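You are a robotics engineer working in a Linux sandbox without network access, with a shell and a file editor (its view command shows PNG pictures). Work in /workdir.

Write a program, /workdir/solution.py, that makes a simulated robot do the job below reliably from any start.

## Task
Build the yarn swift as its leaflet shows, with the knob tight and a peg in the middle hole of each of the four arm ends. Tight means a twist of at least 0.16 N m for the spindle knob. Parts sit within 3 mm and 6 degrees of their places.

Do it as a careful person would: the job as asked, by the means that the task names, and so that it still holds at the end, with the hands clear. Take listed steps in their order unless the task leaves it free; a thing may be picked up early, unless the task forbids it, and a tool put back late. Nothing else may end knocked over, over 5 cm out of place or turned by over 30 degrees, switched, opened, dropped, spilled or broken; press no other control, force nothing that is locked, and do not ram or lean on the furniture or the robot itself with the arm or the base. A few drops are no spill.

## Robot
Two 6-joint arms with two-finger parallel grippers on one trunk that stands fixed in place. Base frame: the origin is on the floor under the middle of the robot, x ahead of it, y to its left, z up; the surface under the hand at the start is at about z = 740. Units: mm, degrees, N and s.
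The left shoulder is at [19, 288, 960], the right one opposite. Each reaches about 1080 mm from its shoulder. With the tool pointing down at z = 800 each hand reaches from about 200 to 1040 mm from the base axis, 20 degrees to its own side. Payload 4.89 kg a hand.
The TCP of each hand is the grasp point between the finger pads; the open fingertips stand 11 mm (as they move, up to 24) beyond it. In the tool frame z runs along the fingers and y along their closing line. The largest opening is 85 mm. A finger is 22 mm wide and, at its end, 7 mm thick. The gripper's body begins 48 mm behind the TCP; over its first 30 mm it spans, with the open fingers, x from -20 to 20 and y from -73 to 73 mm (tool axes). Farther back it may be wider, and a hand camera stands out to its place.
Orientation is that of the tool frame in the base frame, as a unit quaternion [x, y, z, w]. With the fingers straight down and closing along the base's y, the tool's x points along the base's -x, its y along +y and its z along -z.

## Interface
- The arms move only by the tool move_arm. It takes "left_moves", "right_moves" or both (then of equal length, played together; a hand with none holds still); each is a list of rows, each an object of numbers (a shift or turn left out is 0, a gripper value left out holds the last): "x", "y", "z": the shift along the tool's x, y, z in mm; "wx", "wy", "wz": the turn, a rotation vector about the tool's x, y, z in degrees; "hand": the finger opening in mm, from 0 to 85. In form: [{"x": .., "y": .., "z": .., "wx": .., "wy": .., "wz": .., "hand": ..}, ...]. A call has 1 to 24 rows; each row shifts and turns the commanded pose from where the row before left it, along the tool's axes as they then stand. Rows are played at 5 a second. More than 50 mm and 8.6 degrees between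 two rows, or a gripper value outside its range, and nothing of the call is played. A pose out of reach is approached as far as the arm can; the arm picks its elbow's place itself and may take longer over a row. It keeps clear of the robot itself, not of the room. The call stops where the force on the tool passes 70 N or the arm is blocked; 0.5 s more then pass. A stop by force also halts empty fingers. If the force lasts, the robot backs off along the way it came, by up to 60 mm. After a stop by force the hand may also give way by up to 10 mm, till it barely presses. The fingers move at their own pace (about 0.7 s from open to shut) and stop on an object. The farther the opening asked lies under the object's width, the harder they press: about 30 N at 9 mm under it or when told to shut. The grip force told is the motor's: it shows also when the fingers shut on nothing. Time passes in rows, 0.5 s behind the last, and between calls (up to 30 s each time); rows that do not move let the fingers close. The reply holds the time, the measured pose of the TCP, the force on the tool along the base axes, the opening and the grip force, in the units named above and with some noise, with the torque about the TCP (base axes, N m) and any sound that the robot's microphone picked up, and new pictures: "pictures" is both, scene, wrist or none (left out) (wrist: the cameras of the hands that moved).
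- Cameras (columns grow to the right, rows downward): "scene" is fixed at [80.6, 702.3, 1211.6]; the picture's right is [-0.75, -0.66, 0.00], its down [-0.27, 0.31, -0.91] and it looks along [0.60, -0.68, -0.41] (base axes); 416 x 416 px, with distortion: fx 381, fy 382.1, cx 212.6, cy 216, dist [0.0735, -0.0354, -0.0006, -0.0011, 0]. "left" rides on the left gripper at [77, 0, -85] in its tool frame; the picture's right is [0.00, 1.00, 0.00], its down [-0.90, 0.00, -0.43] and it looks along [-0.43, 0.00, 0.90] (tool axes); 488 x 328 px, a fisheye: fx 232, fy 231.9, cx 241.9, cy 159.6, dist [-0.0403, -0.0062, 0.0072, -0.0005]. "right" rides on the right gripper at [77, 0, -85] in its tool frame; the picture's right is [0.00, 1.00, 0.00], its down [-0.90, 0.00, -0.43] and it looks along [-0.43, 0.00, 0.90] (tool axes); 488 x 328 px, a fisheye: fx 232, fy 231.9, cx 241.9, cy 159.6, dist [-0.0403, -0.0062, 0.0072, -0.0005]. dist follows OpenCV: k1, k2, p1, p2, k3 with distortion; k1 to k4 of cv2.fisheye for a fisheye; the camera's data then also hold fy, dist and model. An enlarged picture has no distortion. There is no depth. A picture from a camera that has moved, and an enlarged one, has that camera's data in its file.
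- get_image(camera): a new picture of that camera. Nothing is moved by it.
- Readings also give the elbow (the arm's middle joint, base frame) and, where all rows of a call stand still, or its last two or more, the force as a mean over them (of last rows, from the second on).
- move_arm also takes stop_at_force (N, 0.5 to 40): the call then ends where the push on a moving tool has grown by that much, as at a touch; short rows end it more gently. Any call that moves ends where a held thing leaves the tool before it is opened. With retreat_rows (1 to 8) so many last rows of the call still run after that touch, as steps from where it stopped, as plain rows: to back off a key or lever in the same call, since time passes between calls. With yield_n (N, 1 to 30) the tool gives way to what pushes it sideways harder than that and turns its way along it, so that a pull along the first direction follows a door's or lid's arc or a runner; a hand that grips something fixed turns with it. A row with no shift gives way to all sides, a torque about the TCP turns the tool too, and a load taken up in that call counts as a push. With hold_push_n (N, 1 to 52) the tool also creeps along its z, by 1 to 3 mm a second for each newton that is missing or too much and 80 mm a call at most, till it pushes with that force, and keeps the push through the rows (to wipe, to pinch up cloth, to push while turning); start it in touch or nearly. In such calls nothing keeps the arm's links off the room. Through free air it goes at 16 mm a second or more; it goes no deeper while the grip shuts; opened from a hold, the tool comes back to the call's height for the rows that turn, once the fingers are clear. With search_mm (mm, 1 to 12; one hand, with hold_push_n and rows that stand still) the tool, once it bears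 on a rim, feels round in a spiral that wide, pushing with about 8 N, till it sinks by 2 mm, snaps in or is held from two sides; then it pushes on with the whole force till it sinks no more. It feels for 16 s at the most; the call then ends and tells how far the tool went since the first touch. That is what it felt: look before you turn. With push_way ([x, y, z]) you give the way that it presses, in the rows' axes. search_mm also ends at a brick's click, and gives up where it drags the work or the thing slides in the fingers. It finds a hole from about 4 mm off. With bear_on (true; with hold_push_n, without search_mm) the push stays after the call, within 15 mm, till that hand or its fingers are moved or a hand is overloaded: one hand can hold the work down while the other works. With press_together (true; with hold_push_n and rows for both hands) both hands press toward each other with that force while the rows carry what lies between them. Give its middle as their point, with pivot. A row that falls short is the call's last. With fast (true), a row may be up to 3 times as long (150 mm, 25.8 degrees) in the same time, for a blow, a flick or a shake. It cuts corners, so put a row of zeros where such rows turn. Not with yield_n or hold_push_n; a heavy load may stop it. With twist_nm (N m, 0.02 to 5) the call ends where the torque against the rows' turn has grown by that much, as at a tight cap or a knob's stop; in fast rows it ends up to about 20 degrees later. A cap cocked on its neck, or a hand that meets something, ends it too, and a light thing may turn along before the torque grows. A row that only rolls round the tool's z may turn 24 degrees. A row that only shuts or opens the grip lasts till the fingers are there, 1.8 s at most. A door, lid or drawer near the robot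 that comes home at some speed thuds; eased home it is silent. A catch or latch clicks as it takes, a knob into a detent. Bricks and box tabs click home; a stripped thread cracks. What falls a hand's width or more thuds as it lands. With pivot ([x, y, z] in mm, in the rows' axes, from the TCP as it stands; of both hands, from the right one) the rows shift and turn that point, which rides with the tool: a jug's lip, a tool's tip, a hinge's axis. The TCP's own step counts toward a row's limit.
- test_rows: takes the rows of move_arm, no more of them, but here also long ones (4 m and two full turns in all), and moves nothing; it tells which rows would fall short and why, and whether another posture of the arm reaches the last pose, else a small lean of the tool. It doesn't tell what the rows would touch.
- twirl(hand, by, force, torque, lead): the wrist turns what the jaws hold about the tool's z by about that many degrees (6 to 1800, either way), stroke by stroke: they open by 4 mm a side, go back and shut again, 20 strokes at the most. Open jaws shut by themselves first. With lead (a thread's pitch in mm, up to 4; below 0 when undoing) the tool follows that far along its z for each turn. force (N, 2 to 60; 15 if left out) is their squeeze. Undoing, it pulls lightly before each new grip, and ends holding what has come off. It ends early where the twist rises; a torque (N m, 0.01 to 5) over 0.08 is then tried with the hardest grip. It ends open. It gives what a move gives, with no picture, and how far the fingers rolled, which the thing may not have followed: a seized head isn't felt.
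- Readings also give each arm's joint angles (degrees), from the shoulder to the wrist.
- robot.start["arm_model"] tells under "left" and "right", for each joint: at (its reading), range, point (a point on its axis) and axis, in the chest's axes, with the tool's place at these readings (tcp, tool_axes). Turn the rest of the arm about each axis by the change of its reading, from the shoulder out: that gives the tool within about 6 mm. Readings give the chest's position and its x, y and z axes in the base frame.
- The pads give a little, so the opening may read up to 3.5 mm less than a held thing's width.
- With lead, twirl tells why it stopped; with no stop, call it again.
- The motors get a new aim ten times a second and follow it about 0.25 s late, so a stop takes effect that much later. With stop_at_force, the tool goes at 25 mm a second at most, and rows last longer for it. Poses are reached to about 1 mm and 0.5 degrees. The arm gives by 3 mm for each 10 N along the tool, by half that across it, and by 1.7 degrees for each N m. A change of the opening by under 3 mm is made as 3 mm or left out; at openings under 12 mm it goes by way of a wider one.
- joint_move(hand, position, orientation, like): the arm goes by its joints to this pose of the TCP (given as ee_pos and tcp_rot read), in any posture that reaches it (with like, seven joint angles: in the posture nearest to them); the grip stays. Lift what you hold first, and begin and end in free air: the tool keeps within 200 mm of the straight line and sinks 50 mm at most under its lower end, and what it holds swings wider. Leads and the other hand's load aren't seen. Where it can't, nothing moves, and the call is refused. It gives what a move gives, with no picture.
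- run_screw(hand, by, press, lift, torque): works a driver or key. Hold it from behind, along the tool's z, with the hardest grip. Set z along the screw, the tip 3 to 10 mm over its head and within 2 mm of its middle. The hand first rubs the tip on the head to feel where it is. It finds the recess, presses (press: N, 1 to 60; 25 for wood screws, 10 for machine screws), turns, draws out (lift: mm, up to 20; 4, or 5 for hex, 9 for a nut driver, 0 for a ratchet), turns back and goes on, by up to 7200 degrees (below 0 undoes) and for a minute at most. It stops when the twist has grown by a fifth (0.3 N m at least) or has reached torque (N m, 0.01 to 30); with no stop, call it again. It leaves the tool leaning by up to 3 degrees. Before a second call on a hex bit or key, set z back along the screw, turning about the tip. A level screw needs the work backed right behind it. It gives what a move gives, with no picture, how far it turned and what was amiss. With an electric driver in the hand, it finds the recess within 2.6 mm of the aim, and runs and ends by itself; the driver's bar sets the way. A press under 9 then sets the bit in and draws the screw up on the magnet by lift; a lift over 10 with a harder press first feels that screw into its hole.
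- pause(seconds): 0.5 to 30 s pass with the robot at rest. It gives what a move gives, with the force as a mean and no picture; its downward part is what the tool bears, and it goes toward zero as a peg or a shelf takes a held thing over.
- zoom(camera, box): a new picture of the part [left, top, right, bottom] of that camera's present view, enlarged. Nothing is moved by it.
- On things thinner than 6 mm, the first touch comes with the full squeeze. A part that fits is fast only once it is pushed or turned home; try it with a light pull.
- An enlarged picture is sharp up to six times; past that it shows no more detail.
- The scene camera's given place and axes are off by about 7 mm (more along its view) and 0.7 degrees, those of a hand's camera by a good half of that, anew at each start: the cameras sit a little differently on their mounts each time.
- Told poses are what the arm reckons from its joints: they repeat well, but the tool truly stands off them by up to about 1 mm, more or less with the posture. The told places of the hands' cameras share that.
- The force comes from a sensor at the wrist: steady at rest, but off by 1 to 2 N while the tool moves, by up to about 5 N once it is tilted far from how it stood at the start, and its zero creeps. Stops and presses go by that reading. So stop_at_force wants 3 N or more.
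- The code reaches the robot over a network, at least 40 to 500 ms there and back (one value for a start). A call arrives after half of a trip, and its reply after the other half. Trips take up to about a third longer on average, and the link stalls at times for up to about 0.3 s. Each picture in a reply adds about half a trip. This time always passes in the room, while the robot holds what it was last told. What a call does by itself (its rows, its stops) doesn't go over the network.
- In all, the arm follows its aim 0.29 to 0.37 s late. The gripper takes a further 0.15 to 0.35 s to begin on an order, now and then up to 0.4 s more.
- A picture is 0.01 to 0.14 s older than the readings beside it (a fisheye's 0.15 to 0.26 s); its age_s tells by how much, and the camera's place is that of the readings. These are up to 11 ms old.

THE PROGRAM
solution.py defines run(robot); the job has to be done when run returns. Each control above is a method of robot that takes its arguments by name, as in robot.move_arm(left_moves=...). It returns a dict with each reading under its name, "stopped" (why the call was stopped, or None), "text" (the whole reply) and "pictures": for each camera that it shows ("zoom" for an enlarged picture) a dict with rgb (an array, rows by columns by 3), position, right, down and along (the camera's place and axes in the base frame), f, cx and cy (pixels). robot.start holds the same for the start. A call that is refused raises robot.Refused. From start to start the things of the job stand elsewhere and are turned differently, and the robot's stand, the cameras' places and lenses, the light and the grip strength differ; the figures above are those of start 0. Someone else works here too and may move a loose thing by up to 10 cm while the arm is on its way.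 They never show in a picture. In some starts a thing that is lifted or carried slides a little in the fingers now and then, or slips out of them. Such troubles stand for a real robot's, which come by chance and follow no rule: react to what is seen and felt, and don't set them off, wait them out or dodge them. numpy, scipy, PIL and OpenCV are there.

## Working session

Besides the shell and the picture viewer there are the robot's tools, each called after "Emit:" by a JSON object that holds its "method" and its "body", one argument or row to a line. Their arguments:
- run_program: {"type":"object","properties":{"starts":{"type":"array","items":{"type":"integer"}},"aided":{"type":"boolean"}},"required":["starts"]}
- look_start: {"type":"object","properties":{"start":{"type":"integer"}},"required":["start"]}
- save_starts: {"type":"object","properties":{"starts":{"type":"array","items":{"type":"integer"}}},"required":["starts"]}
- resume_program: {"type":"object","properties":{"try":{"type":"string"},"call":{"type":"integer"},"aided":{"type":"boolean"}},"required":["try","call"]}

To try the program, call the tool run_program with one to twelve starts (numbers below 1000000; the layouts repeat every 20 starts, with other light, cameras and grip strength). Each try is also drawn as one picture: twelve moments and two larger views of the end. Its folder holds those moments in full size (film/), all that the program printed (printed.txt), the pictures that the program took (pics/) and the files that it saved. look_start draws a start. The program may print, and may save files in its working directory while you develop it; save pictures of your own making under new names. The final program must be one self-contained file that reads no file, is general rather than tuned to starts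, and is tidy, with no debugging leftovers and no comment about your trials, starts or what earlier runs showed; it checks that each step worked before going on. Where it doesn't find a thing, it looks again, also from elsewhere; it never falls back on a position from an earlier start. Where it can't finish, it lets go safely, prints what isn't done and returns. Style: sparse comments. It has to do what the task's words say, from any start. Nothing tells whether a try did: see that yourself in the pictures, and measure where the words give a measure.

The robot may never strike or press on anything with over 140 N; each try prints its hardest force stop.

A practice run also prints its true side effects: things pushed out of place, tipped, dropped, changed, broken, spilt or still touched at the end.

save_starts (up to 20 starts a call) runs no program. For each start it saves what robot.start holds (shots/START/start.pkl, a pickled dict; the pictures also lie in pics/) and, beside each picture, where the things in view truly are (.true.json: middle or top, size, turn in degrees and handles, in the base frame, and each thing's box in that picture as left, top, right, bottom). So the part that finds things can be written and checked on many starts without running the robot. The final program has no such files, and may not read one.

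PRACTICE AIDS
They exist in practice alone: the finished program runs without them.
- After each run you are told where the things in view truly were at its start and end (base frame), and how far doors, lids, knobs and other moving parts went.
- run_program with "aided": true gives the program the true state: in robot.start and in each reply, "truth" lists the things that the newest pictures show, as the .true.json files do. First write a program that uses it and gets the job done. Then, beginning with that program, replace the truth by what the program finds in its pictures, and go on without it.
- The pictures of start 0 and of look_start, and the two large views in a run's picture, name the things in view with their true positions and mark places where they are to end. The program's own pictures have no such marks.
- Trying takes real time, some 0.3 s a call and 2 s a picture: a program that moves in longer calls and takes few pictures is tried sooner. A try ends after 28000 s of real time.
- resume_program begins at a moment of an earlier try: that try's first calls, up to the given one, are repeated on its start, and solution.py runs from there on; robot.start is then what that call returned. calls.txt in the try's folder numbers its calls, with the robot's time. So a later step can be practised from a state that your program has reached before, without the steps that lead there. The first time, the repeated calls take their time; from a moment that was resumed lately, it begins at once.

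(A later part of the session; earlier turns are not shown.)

View /workdir/m_scene.png

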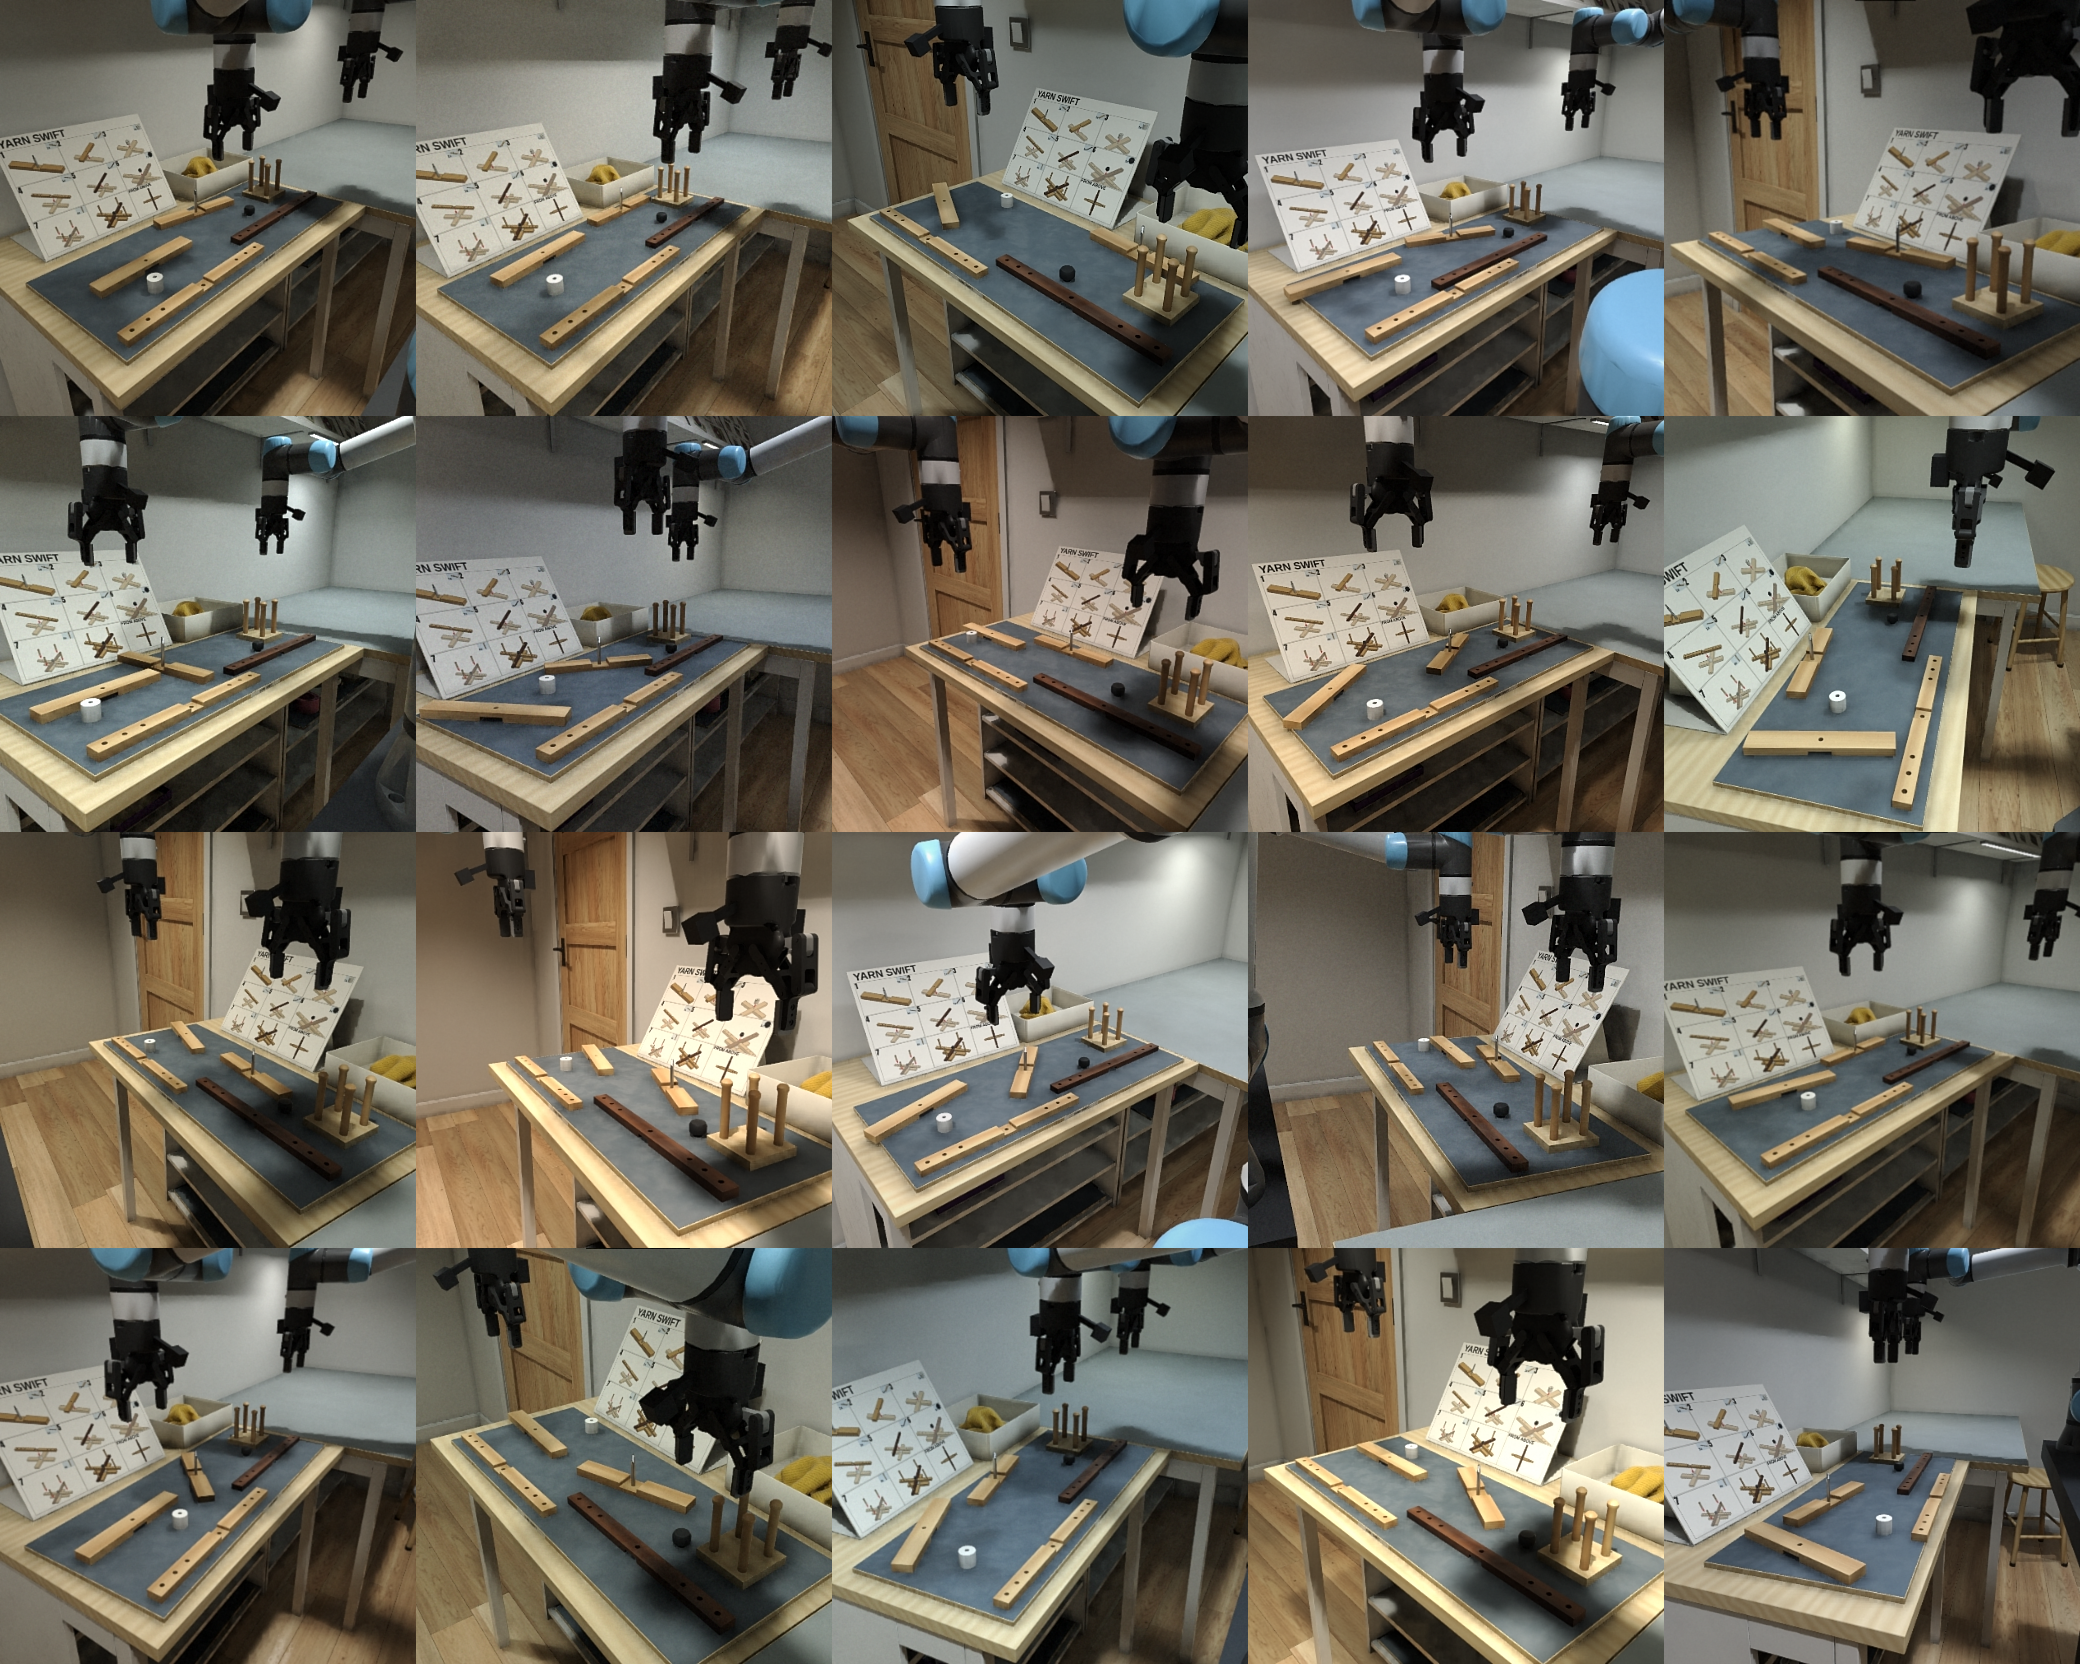

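View /workdir/m_left.png

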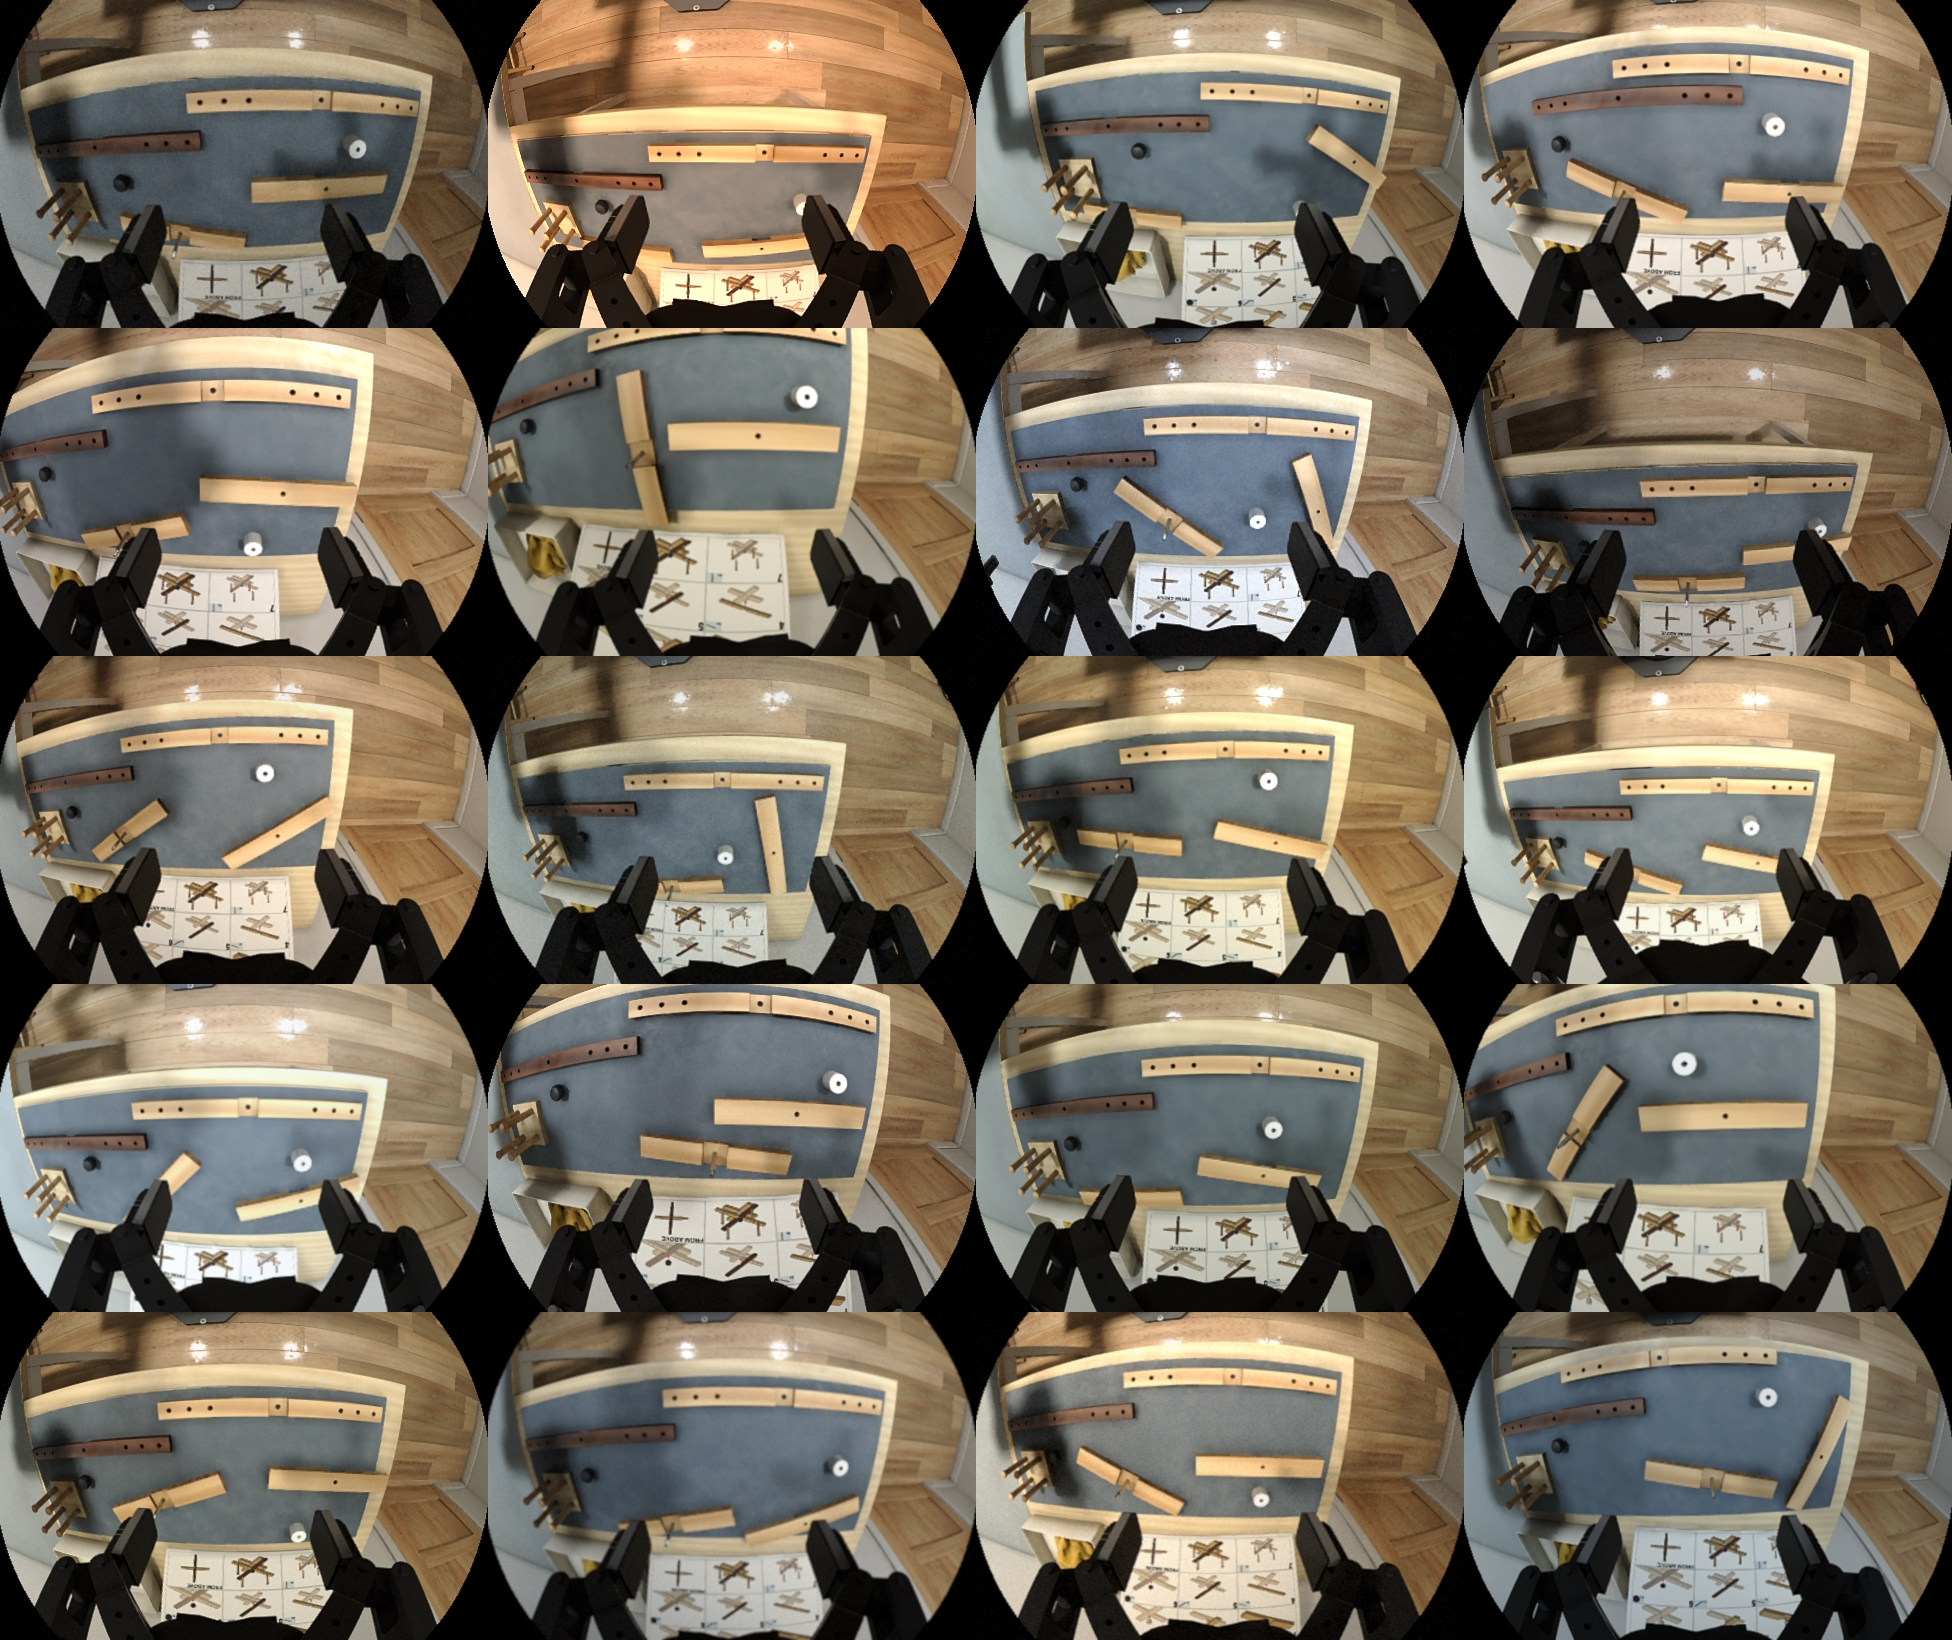

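```bash
cd /workdir; cat > solution.py <<'E'
import numpy as np, cv2
def run(robot):
    print(robot.start.keys())
    def z(cam, box, name):
        r = robot.zoom(camera=cam, box=box)
        p = r['pictures']['zoom']
        print(name, {k:(v if k!='rgb' else v.shape) for k,v in p.items()}, r['text'], list(r.keys()))
        cv2.imwrite(name+'.png', p['rgb'][:,:,::-1])
    z('scene',[0,135,175,280],'leaf_all')
    z('scene',[0,140,80,220],'leaf_a')
    z('scene',[70,135,150,215],'leaf_b')
    z('scene',[10,200,90,280],'leaf_c')
    z('scene',[85,185,170,270],'leaf_d')
    z('scene',[170,230,250,290],'spindle')
    z('scene',[245,175,325,255],'pegs')
    z('left',[140,190,300,328],'lleaf')
    z('left',[120,100,180,160],'lspindle')
    r=robot.get_image(camera='left')
    print(r.keys(), r['text'])
E
```

```text
(no output)
```

Emit:
{"method": "run_program", "body": {
  "starts": [5],
  "aided": true
}}

```text
start 5: the program ran to its end; ended at 4 s after 10 calls; force stops 0; side effects: none; picture: runs/002_start5/film.png
truly, at the start (base frame, mm): spindle foot middle [670.0, 237.0, 790.0], turned 5.0 degrees; cross foot middle [645.0, 415.0, 760.0], turned -90.0 degrees; bearing collar middle [583.0, 481.0, 766.0], turned 72.0 degrees; pale swift arm middle [475.0, 350.0, 759.0], turned -90.0 degrees; dark swift arm middle [536.0, -35.0, 759.0], turned -90.0 degrees; swift peg middle [630.0, -115.0, 810.0], turned -90.0 degrees; swift peg middle [630.0, -175.0, 810.0], turned -90.0 degrees; swift peg middle [690.0, -115.0, 810.0], turned -90.0 degrees; swift peg middle [690.0, -175.0, 810.0], turned -90.0 degrees; spindle knob middle [590.0, -33.0, 764.0], turned -35.0 degrees; swift leaflet middle [925.0, 264.0, 873.0], turned -92.0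 degrees; swift board middle [610.0, 160.0, 753.0], turned -90.0 degrees; yellow baby jumper middle [922.0, -109.0, 769.0], its own corners (two of the hem, then the upper outer ends) [[881.0, -38.0, 746.0], [988.0, -220.0, 749.0], [973.0, -80.0, 748.0], [965.0, -81.0, 745.0]], the middle of its top edge [959.0, -52.0, 759.0], 21% lying open; finishing basket middle [925.0, -125.0, 780.0], turned -90.0 degrees
truly, at the end (base frame, mm): spindle foot middle [670.0, 237.0, 790.0], turned 5.0 degrees; cross foot middle [645.0, 415.0, 760.0], turned -90.0 degrees; bearing collar middle [583.0, 481.0, 766.0], turned 72.0 degrees; pale swift arm middle [475.0, 350.0, 759.0], turned -90.0 degrees; dark swift arm middle [536.0, -35.0, 759.0], turned -90.0 degrees; swift peg middle [630.0, -115.0, 810.0], turned -90.0 degrees; swift peg middle [630.0, -175.0, 810.0], turned -90.0 degrees; swift peg middle [690.0, -115.0, 810.0], turned -90.0 degrees; swift peg middle [690.0, -175.0, 810.0], turned -90.0 degrees; spindle knob middle [590.0, -33.0, 764.0], turned -35.0 degrees; swift leaflet middle [925.0, 264.0, 873.0], turned -92.0 degrees; swift board middle [610.0, 160.0, 753.0], turned -90.0 degrees; yellow baby jumper middle [922.0, -109.0, 769.0], its own corners (two of the hem, then the upper outer ends) [[881.0, -38.0, 746.0], [988.0, -220.0, 749.0], [973.0, -80.0, 748.0], [965.0, -81.0, 745.0]], the middle of its top edge [959.0, -52.0, 759.0], 21% lying open; finishing basket middle [925.0, -125.0, 780.0], turned -90.0 degrees
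, 'truth', 'pictures']
leaf_c {'position': array([  16.4,  838. , 1070.3]), 'right': array([-0.7675, -0.641 ,  0.    ]), 'down': array([-0.1562,  0.1871, -0.9698]), 'along': array([ 0.6217, -0.7444, -0.2437]), 'f': 2078.6, 'cx': 1051.3, 'cy': 82.9, 'age_s': 0.098, 'rgb': (416, 416, 3)} 5.26 times; it has an f, cx and cy of its own ['stopped', 'text', '5.26 times; it has an f, cx and cy of its own', 'truth', 'pictures']
leaf_d {'position': array([  16.4,  838. , 1070.3]), 'right': array([-0.7675, -0.641 ,  0.    ]), 'down': array([-0.1562,  0.1871, -0.9698]), 'along': array([ 0.6217, -0.7444, -0.2437]), 'f': 1942.0, 'cx': 623.7, 'cy': 151.8, 'age_s': 0.08, 'rgb': (416, 416, 3)} 4.92 times; it has an f, cx and cy of its own ['stopped', 'text', '4.92 times; it has an f, cx and cy of its own', 'truth', 'pictures']
spindle {'position': array([  16.4,  838. , 1070.3]), 'right': array([-0.7675, -0.641 ,  0.    ]), 'down': array([-0.1562,  0.1871, -0.9698]), 'along': array([ 0.6217, -0.7444, -0.2437]), 'f': 2055.1, 'cx': 221.5, 'cy': -20.1, 'age_s': 0.118, 'rgb': (416, 416, 3)} 5.20 times; it has an f, cx and cy of its own ['stopped', 'text', '5.20 times; it has an f, cx and cy of its own', 'truth', 'pictures']
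pegs {'position': array([  16.4,  838. , 1070.3]), 'right': array([-0.7675, -0.641 ,  0.    ]), 'down': array([-0.1562,  0.1871, -0.9698]), 'along': array([ 0.6217, -0.7444, -0.2437]), 'f': 2061.4, 'cx': -168.7, 'cy': 213.3, 'age_s': 0.09, 'rgb': (416, 416, 3)} 5.22 times; it has an f, cx and cy of its own ['stopped', 'text', '5.22 times; it has an f, cx and cy of its own', 'truth', 'pictures']
lleaf {'position': array([ 573.4,  375.9, 1093.9]), 'right': array([-0.0014,  1.    ,  0.001 ]), 'down': array([9.028e-01, 8.000e-04, 4.301e-01]), 'along': array([ 0.4301,  0.0015, -0.9028]), 'f': 514.1, 'cx': 319.1, 'cy': -54.3, 'age_s': 0.185, 'rgb': (488, 488, 3)} 2.22 times; it has an f, cx and cy of its own ['stopped', 'text', '2.22 times; it has an f, cx and cy of its own', 'truth', 'pictures']
lspindle {'position': array([ 573.4,  375.9, 1093.9]), 'right': array([-0.0014,  1.    ,  0.001 ]), 'down': array([9.028e-01, 8.000e-04, 4.301e-01]), 'along': array([ 0.4301,  0.0015, -0.9028]), 'f': 1468.6, 'cx': 890.2, 'cy': 460.2, 'age_s': 0.177, 'rgb': (488, 488, 3)} 6.33 times; it has an f, cx and cy of its own ['stopped', 'text', '6.33 times; it has an f, cx and cy of its own', 'truth', 'pictures']
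dict_keys(['stopped', 'text', 'taken', 'truth', 'pictures']) taken
```

Emit:
{"method": "look_start", "body": {
  "start": 9
}}

```text
clock: 0.0
left_ee_pos: [584.6, 319.5, 1097.4]
left_tcp_rot: [0.0, 1.0, 0.0, 0.0]
left_contact_force: [0.0, 0.0, 0.0]
left_moment: [0.0, 0.0, 0.0]
left_width: 85.1
left_gripper_force: 0.0
left_joint angles: [-3.7, 3.7, 0.0, 92.8, 96.6, 90.0, -3.7]
left_elbow: [88.0, 414.8, 1384.0]
right_ee_pos: [624.8, -204.7, 992.1]
right_tcp_rot: [-0.003, 1.0, 0.0, 0.0]
right_contact_force: [0.0, 0.0, 0.0]
right_moment: [0.0, 0.0, 0.0]
right_width: 85.1
right_gripper_force: 0.0
right_joint angles: [8.0, 16.5, 0.0, 93.4, 109.9, 90.0, 7.7]
right_elbow: [177.9, -396.1, 1368.0]
chest position: [-0.1, 0.1, 959.9]
chest axes: [[1.0, 0.0, 0.0], [0.0, 1.0, 0.0], [0.0, 0.0, 1.0]]
pictures: runs/003_start9/pics/000_scene.png, runs/003_start9/pics/000_right.png, runs/003_start9/pics/000_left.png
```

```bash
cd /workdir; ls -R runs/002_start5; cd runs/002_start5; cat calls.txt; head -c 2500 printed.txt; python3 -c "
import cv2,numpy as np,glob
n=['leaf_all','leaf_a','leaf_b','leaf_c','leaf_d','spindle','pegs','lleaf','lspindle']
ims=[cv2.resize(cv2.imread(glob.glob('**/'+k+'.png',recursive=True)[0]),(500,500)) for k in n]
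cv2.imwrite('/workdir/m.png',np.vstack([np.hstack(ims[i*3:i*3+3]) for i in range(3)]))
"
```

```text
runs/002_start5:
calls.txt
film
film.png
leaf_a.png
leaf_all.png
leaf_b.png
leaf_c.png
leaf_d.png
lleaf.png
lspindle.png
pegs.png
pics
printed.txt
solution.py
spindle.png

runs/002_start5/film:
00_0s.png
01_0s.png
02_0s.png
03_0s.png
04_0s.png
05_0s.png
06_4s.png
07_4s.png
08_4s.png
09_4s.png
10_4s.png
11_4s.png

runs/002_start5/pics:
000_left.json
000_left.png
000_right.json
000_right.png
000_scene.json
000_scene.png
001_zoom.json
001_zoom.png
002_zoom.json
002_zoom.png
003_zoom.json
003_zoom.png
004_zoom.json
004_zoom.png
005_zoom.json
005_zoom.png
006_zoom.json
006_zoom.png
007_zoom.json
007_zoom.png
008_zoom.json
008_zoom.png
009_zoom.json
009_zoom.png
010_left.json
010_left.png
1 0.1 s zoom
2 0.5 s zoom
3 0.9 s zoom
4 1.2 s zoom
5 1.6 s zoom
6 2.0 s zoom
7 2.4 s zoom
8 2.7 s zoom
9 3.1 s zoom
10 3.5 s get_image
dict_keys(['stopped', 'text', 'clock', 'left_ee_pos', 'left_tcp_rot', 'left_contact_force', 'left_moment', 'left_width', 'left_gripper_force', 'left_joint angles', 'left_elbow', 'right_ee_pos', 'right_tcp_rot', 'right_contact_force', 'right_moment', 'right_width', 'right_gripper_force', 'right_joint angles', 'right_elbow', 'chest position', 'chest axes', 'truth', 'pictures', 'arm_model'])
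leaf_all {'position': array([  16.4,  838. , 1070.3]), 'right': array([-0.7675, -0.641 ,  0.    ]), 'down': array([-0.1562,  0.1871, -0.9698]), 'along': array([ 0.6217, -0.7444, -0.2437]), 'f': 959.8, 'cx': 506.9, 'cy': 228.3, 'age_s': 0.116, 'rgb': (416, 416, 3)} 2.43 times; it has an f, cx and cy of its own ['stopped', 'text', '2.43 times; it has an f, cx and cy of its own', 'truth', 'pictures']
leaf_a {'position': array([  16.4,  838. , 1070.3]), 'right': array([-0.7675, -0.641 ,  0.    ]), 'down': array([-0.1562,  0.1871, -0.9698]), 'along': array([ 0.6217, -0.7444, -0.2437]), 'f': 2080.6, 'cx': 1102.8, 'cy': 394.8, 'age_s': 0.088, 'rgb': (416, 416, 3)} 5.27 times; it has an f, cx and cy of its own ['stopped', 'text', '5.27 times; it has an f, cx and cy of its own', 'truth', 'pictures']
leaf_b {'position': array([  16.4,  838. , 1070.3]), 'right': array([-0.7675, -0.641 ,  0.    ]), 'down': array([-0.1562,  0.1871, -0.9698]), 'along': array([ 0.6217, -0.7444, -0.2437]), 'f': 2070.0, 'cx': 741.3, 'cy': 421.0, 'age_s': 0.126, 'rgb': (416, 416, 3)} 5.24 times; it has an f, cx and cy of its own ['stopped', 'text', '5.24 times; it has an f, cx and cy of its own', 'truth', 'pictures']
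leaf_c {'position': array([  16.4,  838. , 1070.3]), 'right': array([-0.7675, -0.641 ,  0.    ]), 'down': array([-0.1562,  0.1871, -0.9698]), 'along': array([ 0.6217, -0.7444, -0.2437]), 'f': 2078.6, 'cx': 1051.3, 'cy': 82.9, 'age_s': 0.098, 'rgb': (416, 416, 3)} 5.26 times; it has an f, cx and cy of its own ['stopped', 'text', '5.26 times; it has an f, cx and cy of its own', 'truth', 'pictures']
leaf_d {'position': array([  16.4,  838. , 1070.3]), 'right': array([-0.7675, -0.641 ,  0.    ]), 'down': array([-0.1562,  0.1871, -0.9698]), 'along': array([ 0.6217, -0.7444, -0.2437]), 'f': 1942.0, 'cx': 623.7, 'cy': 151.8, 'age_s': 0.08, 'rgb': (416, 416, 3)} 4.92 times; it has an f, cx and cy of its own ['stopped', 'text', '4.92 times; it has an f, cx and cy of its own', 'truth', 'pictures']
spindle {'position': array([  16.4,  838. , 1070.3]), 'right': array([-0.7675, -0.641 ,  0.    ]), 'down': 
```

View /workdir/m.png

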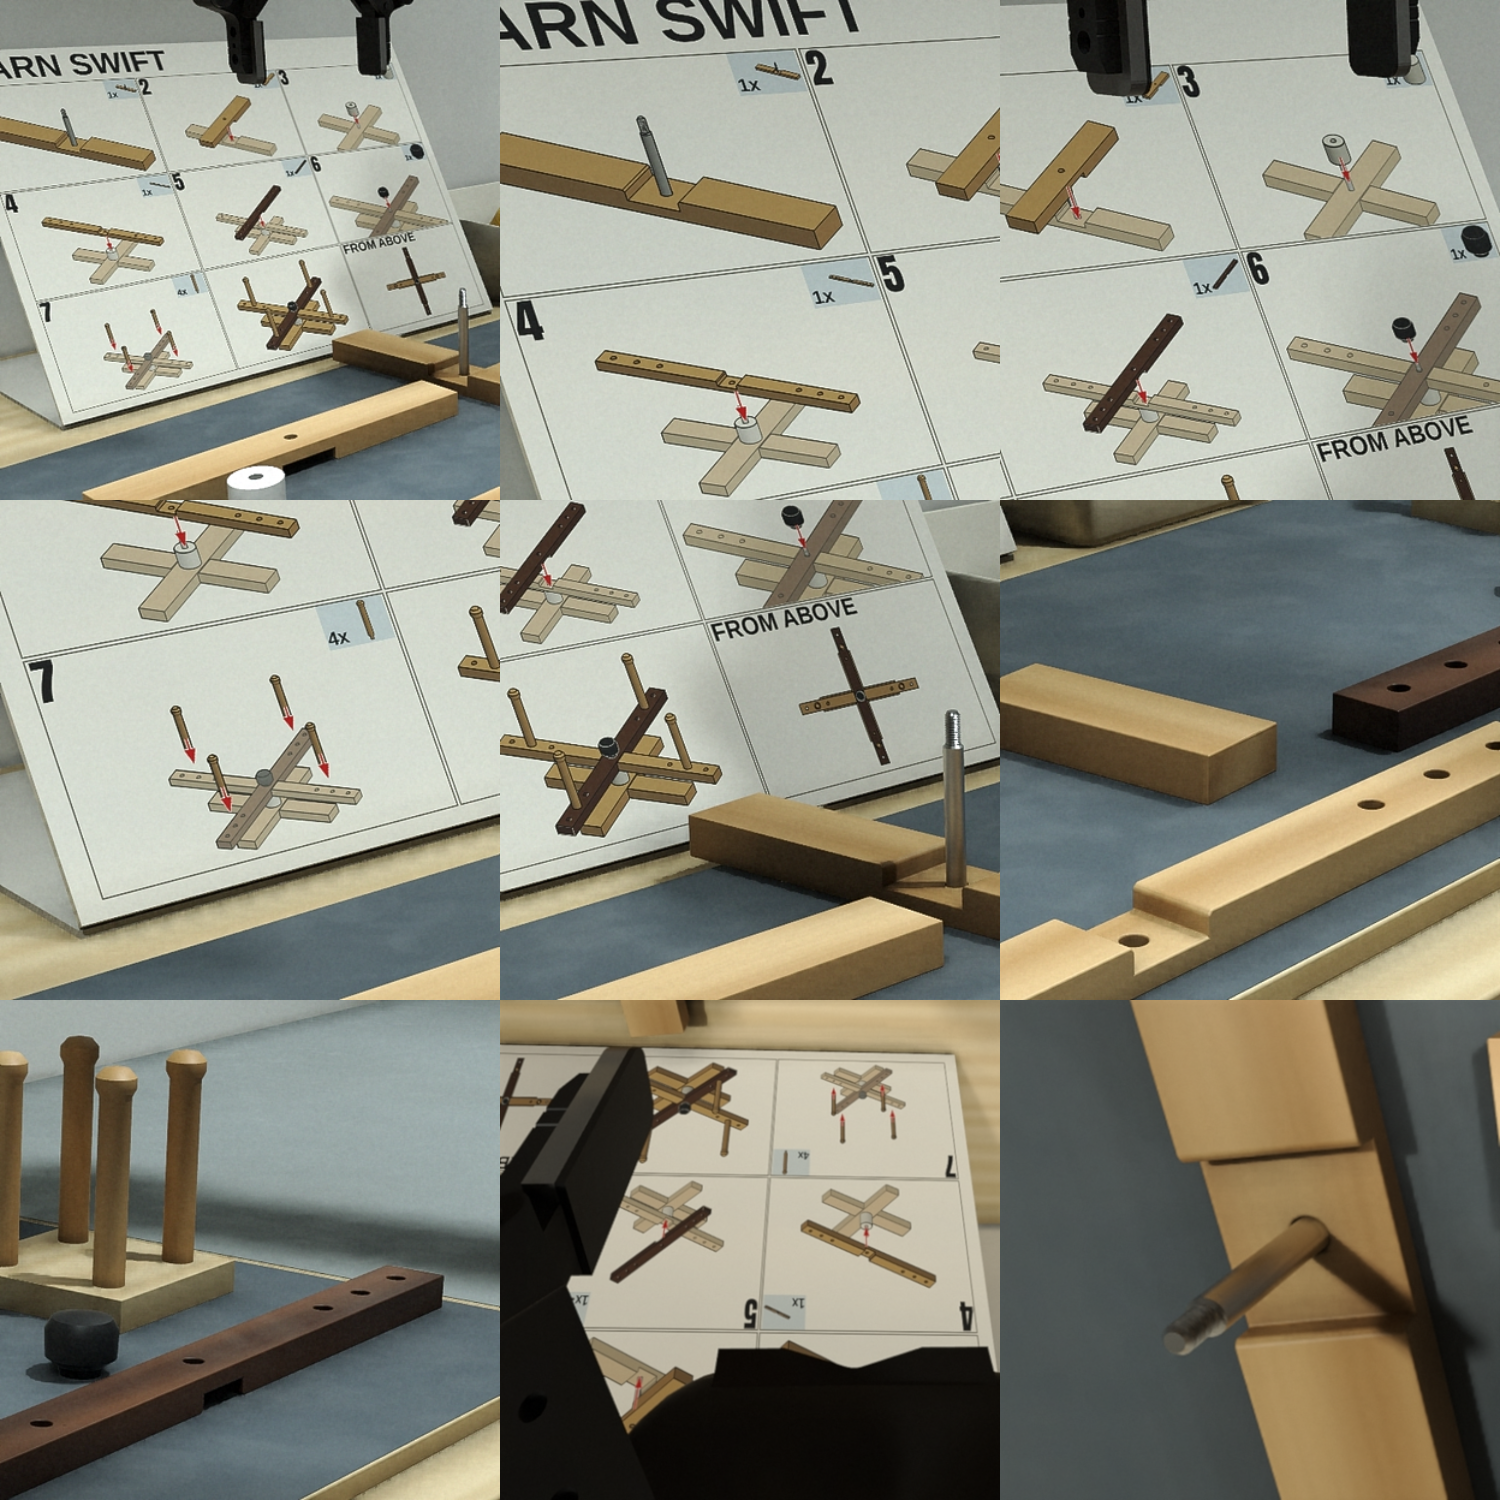

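```bash
cd /workdir; mkdir -p dev; cat > dev/explib.py <<'E'
import numpy as np, cv2, pickle
from scipy.spatial.transform import Rotation as Rot
np.set_printoptions(precision=2, suppress=True, linewidth=200)
def down(yaw):
    return Rot.from_euler('z', yaw, degrees=True).as_matrix() @ np.diag([-1., 1, -1])
class H:
    def __init__(s, robot, side):
        s.r, s.side = robot, side
        s.note(robot.start)
    def note(s, r):
        s.last = r
        k = s.side
        if k+'_ee_pos' in r:
            s.p = np.array(r[k+'_ee_pos']); s.R = Rot.from_quat(r[k+'_tcp_rot']).as_matrix()
            s.F = np.array(r[k+'_contact_force']); s.M = np.array(r[k+'_moment']); s.w = r[k+'_width']; s.g = r[k+'_gripper_force']; s.q = r.get(k+'_joint angles')
        return r
    def rows(s, rows, **kw):
        return s.note(s.r.move_arm(**{s.side+'_moves': rows}, **kw))
    def go(s, p, R=None, step=45., hand=None, say=True, **kw):
        R = s.R if R is None else R
        p = np.array(p, float)
        rv = Rot.from_matrix(s.R.T @ R).as_rotvec()
        n = int(max(1, np.ceil(np.linalg.norm(p-s.p)/step), np.ceil(np.degrees(np.linalg.norm(rv))/8)))
        rows = []; Rc = s.R; d = (p-s.p)/n
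        for i in range(n):
            t = Rc.T @ d; w = np.degrees(rv/n)
            rows.append(dict(x=t[0], y=t[1], z=t[2], wx=w[0], wy=w[1], wz=w[2]))
            if hand is not None: rows[-1]['hand'] = hand
            Rc = Rc @ Rot.from_rotvec(rv/n).as_matrix()
        rows = [{k: float(v) for k, v in r.items()} for r in rows]
        for i in range(0, n, 24):
            r = s.rows(rows[i:i+24], **kw)
            if r['stopped']: break
        if say: print(s.side, 'go', p, 'err', s.p-p, np.degrees(Rot.from_matrix(s.R @ R.T).as_rotvec()), 'F', s.F, 'M', s.M, 'w', s.w, s.g, r['stopped'], r.get('clock'))
        return r
    def grip(s, w):
        r = s.rows([dict(hand=w)])
        print(s.side, 'grip', w, s.w, s.g, s.F, s.M, s.p)
        return r
LOG = []
def keep(name, r, h=None):
    for c, p in r['pictures'].items():
        LOG.append(dict(name=name, cam=c, pic=p, p=None if h is None else h.p.copy(), R=None if h is None else h.R.copy(), side=h and h.side, truth=r.get('truth')))
    pickle.dump(LOG, open('log.pkl', 'wb'))
def project(pic, X):
    X = np.atleast_2d(X) - pic['position']
    c = X @ np.array([pic['right'], pic['down'], pic['along']]).T
    if pic.get('model') == 'fisheye':
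        r = np.hypot(c[:, 0], c[:, 1]); t = np.arctan2(r, c[:, 2]); k = pic['dist']
        s = t*(1+k[0]*t**2+k[1]*t**4+k[2]*t**6+k[3]*t**8)/np.maximum(r, 1e-9)
    else:
        s = 1/c[:, 2]
    return np.c_[pic['cx']+pic['f']*c[:, 0]*s, pic['cy']+pic.get('fy', pic['f'])*c[:, 1]*s]
def thing(r, name):
    return [t for t in r['truth'] if t['name'] == name]
E
cat dev/explib.py > solution.py; cat >> solution.py <<'E'
def run(robot):
    L, Rr = H(robot,'left'), H(robot,'right')
    print(robot.start['truth'][:3])
    T = lambda n: np.array(thing(robot.start, n)[0]['centre'])
    def shot(h, name, X=None, half=45):
        r = robot.get_image(camera=h.side); keep(name, r, h)
        if X is not None:
            pic = r['pictures'][h.side]
            for x in np.atleast_2d(X):
                u, v = project(pic, x)[0]
                keep(name+'_z', robot.zoom(camera=h.side, box=[int(u-half), int(v-half), int(u+half), int(v+half)]), h)
    pa = T('pale swift arm'); 
    tgt = pa+[60,-150,110]
    r = L.go(tgt, down(0)); print(r['text'])
    print(robot.pause(seconds=1)['text'])
    L.note(robot.pause(seconds=1)); print(L.p)
    L.rows([dict(x=0)]); print(L.p)
    L.rows([dict(x=0)]); print(L.p)
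    L.go(tgt, down(0)); L.go(tgt, down(0))
    for d in [.2,.2,.2,-.2,-.2,-.2,1,-1]:
        L.rows([dict(x=d)]); print(d, L.p)
    for yaw in [0, 90, 170, -90]:
        c = pa+[0,-150,0]
        R = down(yaw)
        if yaw == -90: L.go(L.p, down(40))
        L.go(c+[0,0,60]-R[:,0]*50, R)
        L.go(c+[0,0,60]-R[:,0]*50, R)
        shot(L, f'pale{yaw}', c+[0,0,8], 70)
    L.go(pa+[77,0,60], down(0)); shot(L, 'palemid', pa, 50)
    L.go(L.p+[0,0,60]); 
    c = T('bearing collar'); L.go(c+[50,0,60], down(0)); shot(L, 'collar', c, 45)
    c = T('cross foot'); L.go(c+[50,0,60], down(0)); shot(L, 'cross', c, 45)
    L.go(L.p+[0,0,100])
    keep('grip', robot.zoom(camera='scene', box=[40,0,260,220]))
    c = T('spindle foot'); Rr.go(Rr.p+[0,100,0])
    Rr.go(c+[20,0,90], down(0)); shot(Rr, 'spindle', [c+[0,0,-25], c+[0,0,30]], 40)
    keep('grip', robot.zoom(camera='scene', box=[140,60,280,200]))
    Rr.go(c+[-70,0,60], down(0)); shot(Rr, 'spindle', [c+[0,0,-25], c+[0,0,30]], 40)
    c = T('spindle knob'); Rr.go(c+[40,0,90], down(0)); shot(Rr, 'knob', c, 30)
    Rr.go(Rr.p+[0,0,80])
    c = T('swift peg'); Rr.go(c+[30,-30,110], down(0)); shot(Rr, 'pegs', c+[30,-30,30], 80)
E
```

```text
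(no output)
```

Emit:
{"method": "run_program", "body": {
  "starts": [0],
  "aided": true
}}

```text
start 0: the program ran to its end; ended at 56 s after 61 calls; force stops 0; side effects: none; picture: runs/004_start0/film.png
truly, at the start (base frame, mm): spindle foot middle [786.0, 3.0, 790.0], turned 80.0 degrees; cross foot middle [677.0, 273.0, 760.0], turned 92.0 degrees; bearing collar middle [597.0, 314.0, 766.0], turned 39.0 degrees; pale swift arm middle [526.0, 248.0, 759.0], turned -89.0 degrees; dark swift arm middle [595.0, -135.0, 759.0], turned -89.0 degrees; swift peg middle [691.0, -213.0, 810.0], turned -89.0 degrees; swift peg middle [692.0, -273.0, 810.0], turned -89.0 degrees; swift peg middle [751.0, -212.0, 810.0], turned -89.0 degrees; swift peg middle [752.0, -272.0, 810.0], turned -89.0 degrees; spindle knob middle [667.0, -95.0, 764.0], turned -16.0 degrees; swift board middle [665.0, 61.0, 753.0], turned -89.0 degrees
truly, at the end (base frame, mm): spindle foot middle [786.0, 3.0, 790.0], turned 80.0 degrees; cross foot middle [677.0, 273.0, 760.0], turned 92.0 degrees; bearing collar middle [597.0, 314.0, 766.0], turned 39.0 degrees; pale swift arm middle [526.0, 248.0, 759.0], turned -89.0 degrees; dark swift arm middle [595.0, -135.0, 759.0], turned -89.0 degrees; swift peg middle [691.0, -213.0, 810.0], turned -89.0 degrees; swift peg middle [692.0, -273.0, 810.0], turned -89.0 degrees; swift peg middle [751.0, -212.0, 810.0], turned -89.0 degrees; swift peg middle [752.0, -272.0, 810.0], turned -89.0 degrees; spindle knob middle [667.0, -95.0, 764.0], turned -16.0 degrees; swift leaflet middle [981.0, 193.0, 873.0], turned -89.0 degrees; swift board middle [665.0, 61.0, 753.0], turned -89.0 degrees; yellow baby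 jumper middle [972.0, -209.0, 769.0], its own corners (two of the hem, then the upper outer ends) [[931.0, -138.0, 746.0], [1038.0, -320.0, 749.0], [1023.0, -180.0, 748.0], [1015.0, -181.0, 745.0]], the middle of its top edge [1009.0, -152.0, 759.0], 21% lying open; finishing basket middle [975.0, -225.0, 780.0], turned -90.0 degrees
  1.4] M [-0.02 -0.06  0.01] w 85.2 0.2 None 17.3
left go [576.  98. 819.] err [-0.1 -0.1 -0.4] [-0.11 -0.23  0.  ] F [-0.8 -0.1  1.2] M [ 0.02 -0.11  0.  ] w 85.2 0.1 None 18.3
left go [526. 148. 819.] err [-0.7  0.1  0.1] [-0.   -0.16 -0.16] F [-0.5  1.   1.3] M [-0.12 -0.05  0.  ] w 85.2 0.1 None 21.7
left go [526. 148. 819.] err [ 0.4 -0.9  0.4] [0.   0.32 0.32] F [-0.5  0.2  1.1] M [-0.04 -0.08  0.  ] w 85.2 0.0 None 22.6
left go [476.76 106.68 819.  ] err [ 9.44  9.52 -0.5 ] [ -0.23   0.02 -15.29] F [0.8 0.9 0.9] M [-0.13  0.11  0.  ] w 85.2 0.1 None 25.4
left go [476.76 106.68 819.  ] err [ 9.44  9.52 -0.5 ] [ -0.22   0.13 -15.29] F [0.6 1.  0.9] M [-0.14  0.09 -0.01] w 85.2 0.0 None 26.4
left go [486.2 116.2 818.5] err [-0.1  0.   0.1] [ 0.15 -0.07  0.13] F [-0.3  0.8  1.3] M [-0.12 -0.03 -0.01] w 85.2 0.0 None 30.4
left go [526.  48. 819.] err [ 0.3  0.3 -0.3] [-0.16 -0.   -0.  ] F [-0.5 -0.2  1.5] M [ 0.03 -0.06  0.01] w 85.2 0.1 None 34.5
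left go [526.  48. 819.] err [ 0.4  0.4 -0.3] [-0.16 -0.    0.08] F [-0.5  0.   1. ] M [-0.01 -0.06  0.  ] w 85.2 0.0 None 35.5
left go [603. 248. 819.] err [-0.1 -0.4  0.1] [ 0.    0.11 -0.11] F [-0.2 -0.5  0.8] M [ 0.06 -0.05  0.  ] w 85.2 0.1 None 38.9
left go [602.9 247.6 879.1] err [-0.7 -0.1 -0.2] [-0.   -0.11 -0.  ] F [-0.5  1.   0.5] M [-0.15 -0.07 -0.01] w 85.2 0.1 None 40.3
left go [647. 314. 826.] err [0.  0.5 0.1] [-0.11  0.23 -0.11] F [-0.2 -0.7  1.4] M [ 0.09 -0.04 -0.01] w 85.2 0.1 None 41.6
left go [727. 273. 820.] err [ 0.7 -0.4  0.6] [ 0.23 -0.23  0.34] F [-0.4  0.3  1.9] M [-0.07 -0.06  0.01] w 85.2 0.1 None 43.2
left go [727.7 272.6 920.6] err [-0.3  0.  -0.4] [-0.11 -0.12  0.11] F [-0.3 -0.4  0.9] M [ 0.07 -0.04 -0.02] w 85.2 0.0 None 44.8
right go [ 506.1 -228.3 1061.8] err [-0.4  0.8  0. ] [-0.   -0.11  0.  ] F [0.1 0.1 0.6] M [0.01 0.   0.  ] w 85.2 0.0 None 46.3
right go [806.   3. 880.] err [-1.  -0.8 -0.2] [ 0.11  0.23 -0.11] F [-0.2  0.2  0.4] M [-0.03 -0.04  0.  ] w 85.2 0.1 None 49.1
right go [716.   3. 850.] err [ 1.5 -0.2 -0.1] [-0.11 -0.34 -0.11] F [0.9 0.1 0.3] M [-0.01  0.12  0.  ] w 85.2 0.0 None 50.9
right go [707. -95. 854.] err [-0.5  0.3  0.4] [0.11 0.34 0.34] F [0.  0.4 0.3] M [-0.04  0.    0.02] w 85.2 0.0 None 52.8
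right go [706.5 -94.7 934.4] err [ 0.3  0.3 -0.5] [-0.11 -0.    0.  ] F [0.2 0.  0.2] M [ 0.01  0.02 -0.01] w 85.2 0.0 None 54.2
right go [ 721. -243.  920.] err [-0.9 -0.1 -0.2] [ 0.11 -0.34 -0.23] F [0.1 0.4 0.3] M [-0.08  0.    0.01] w 85.2 0.0 None 55.7
```

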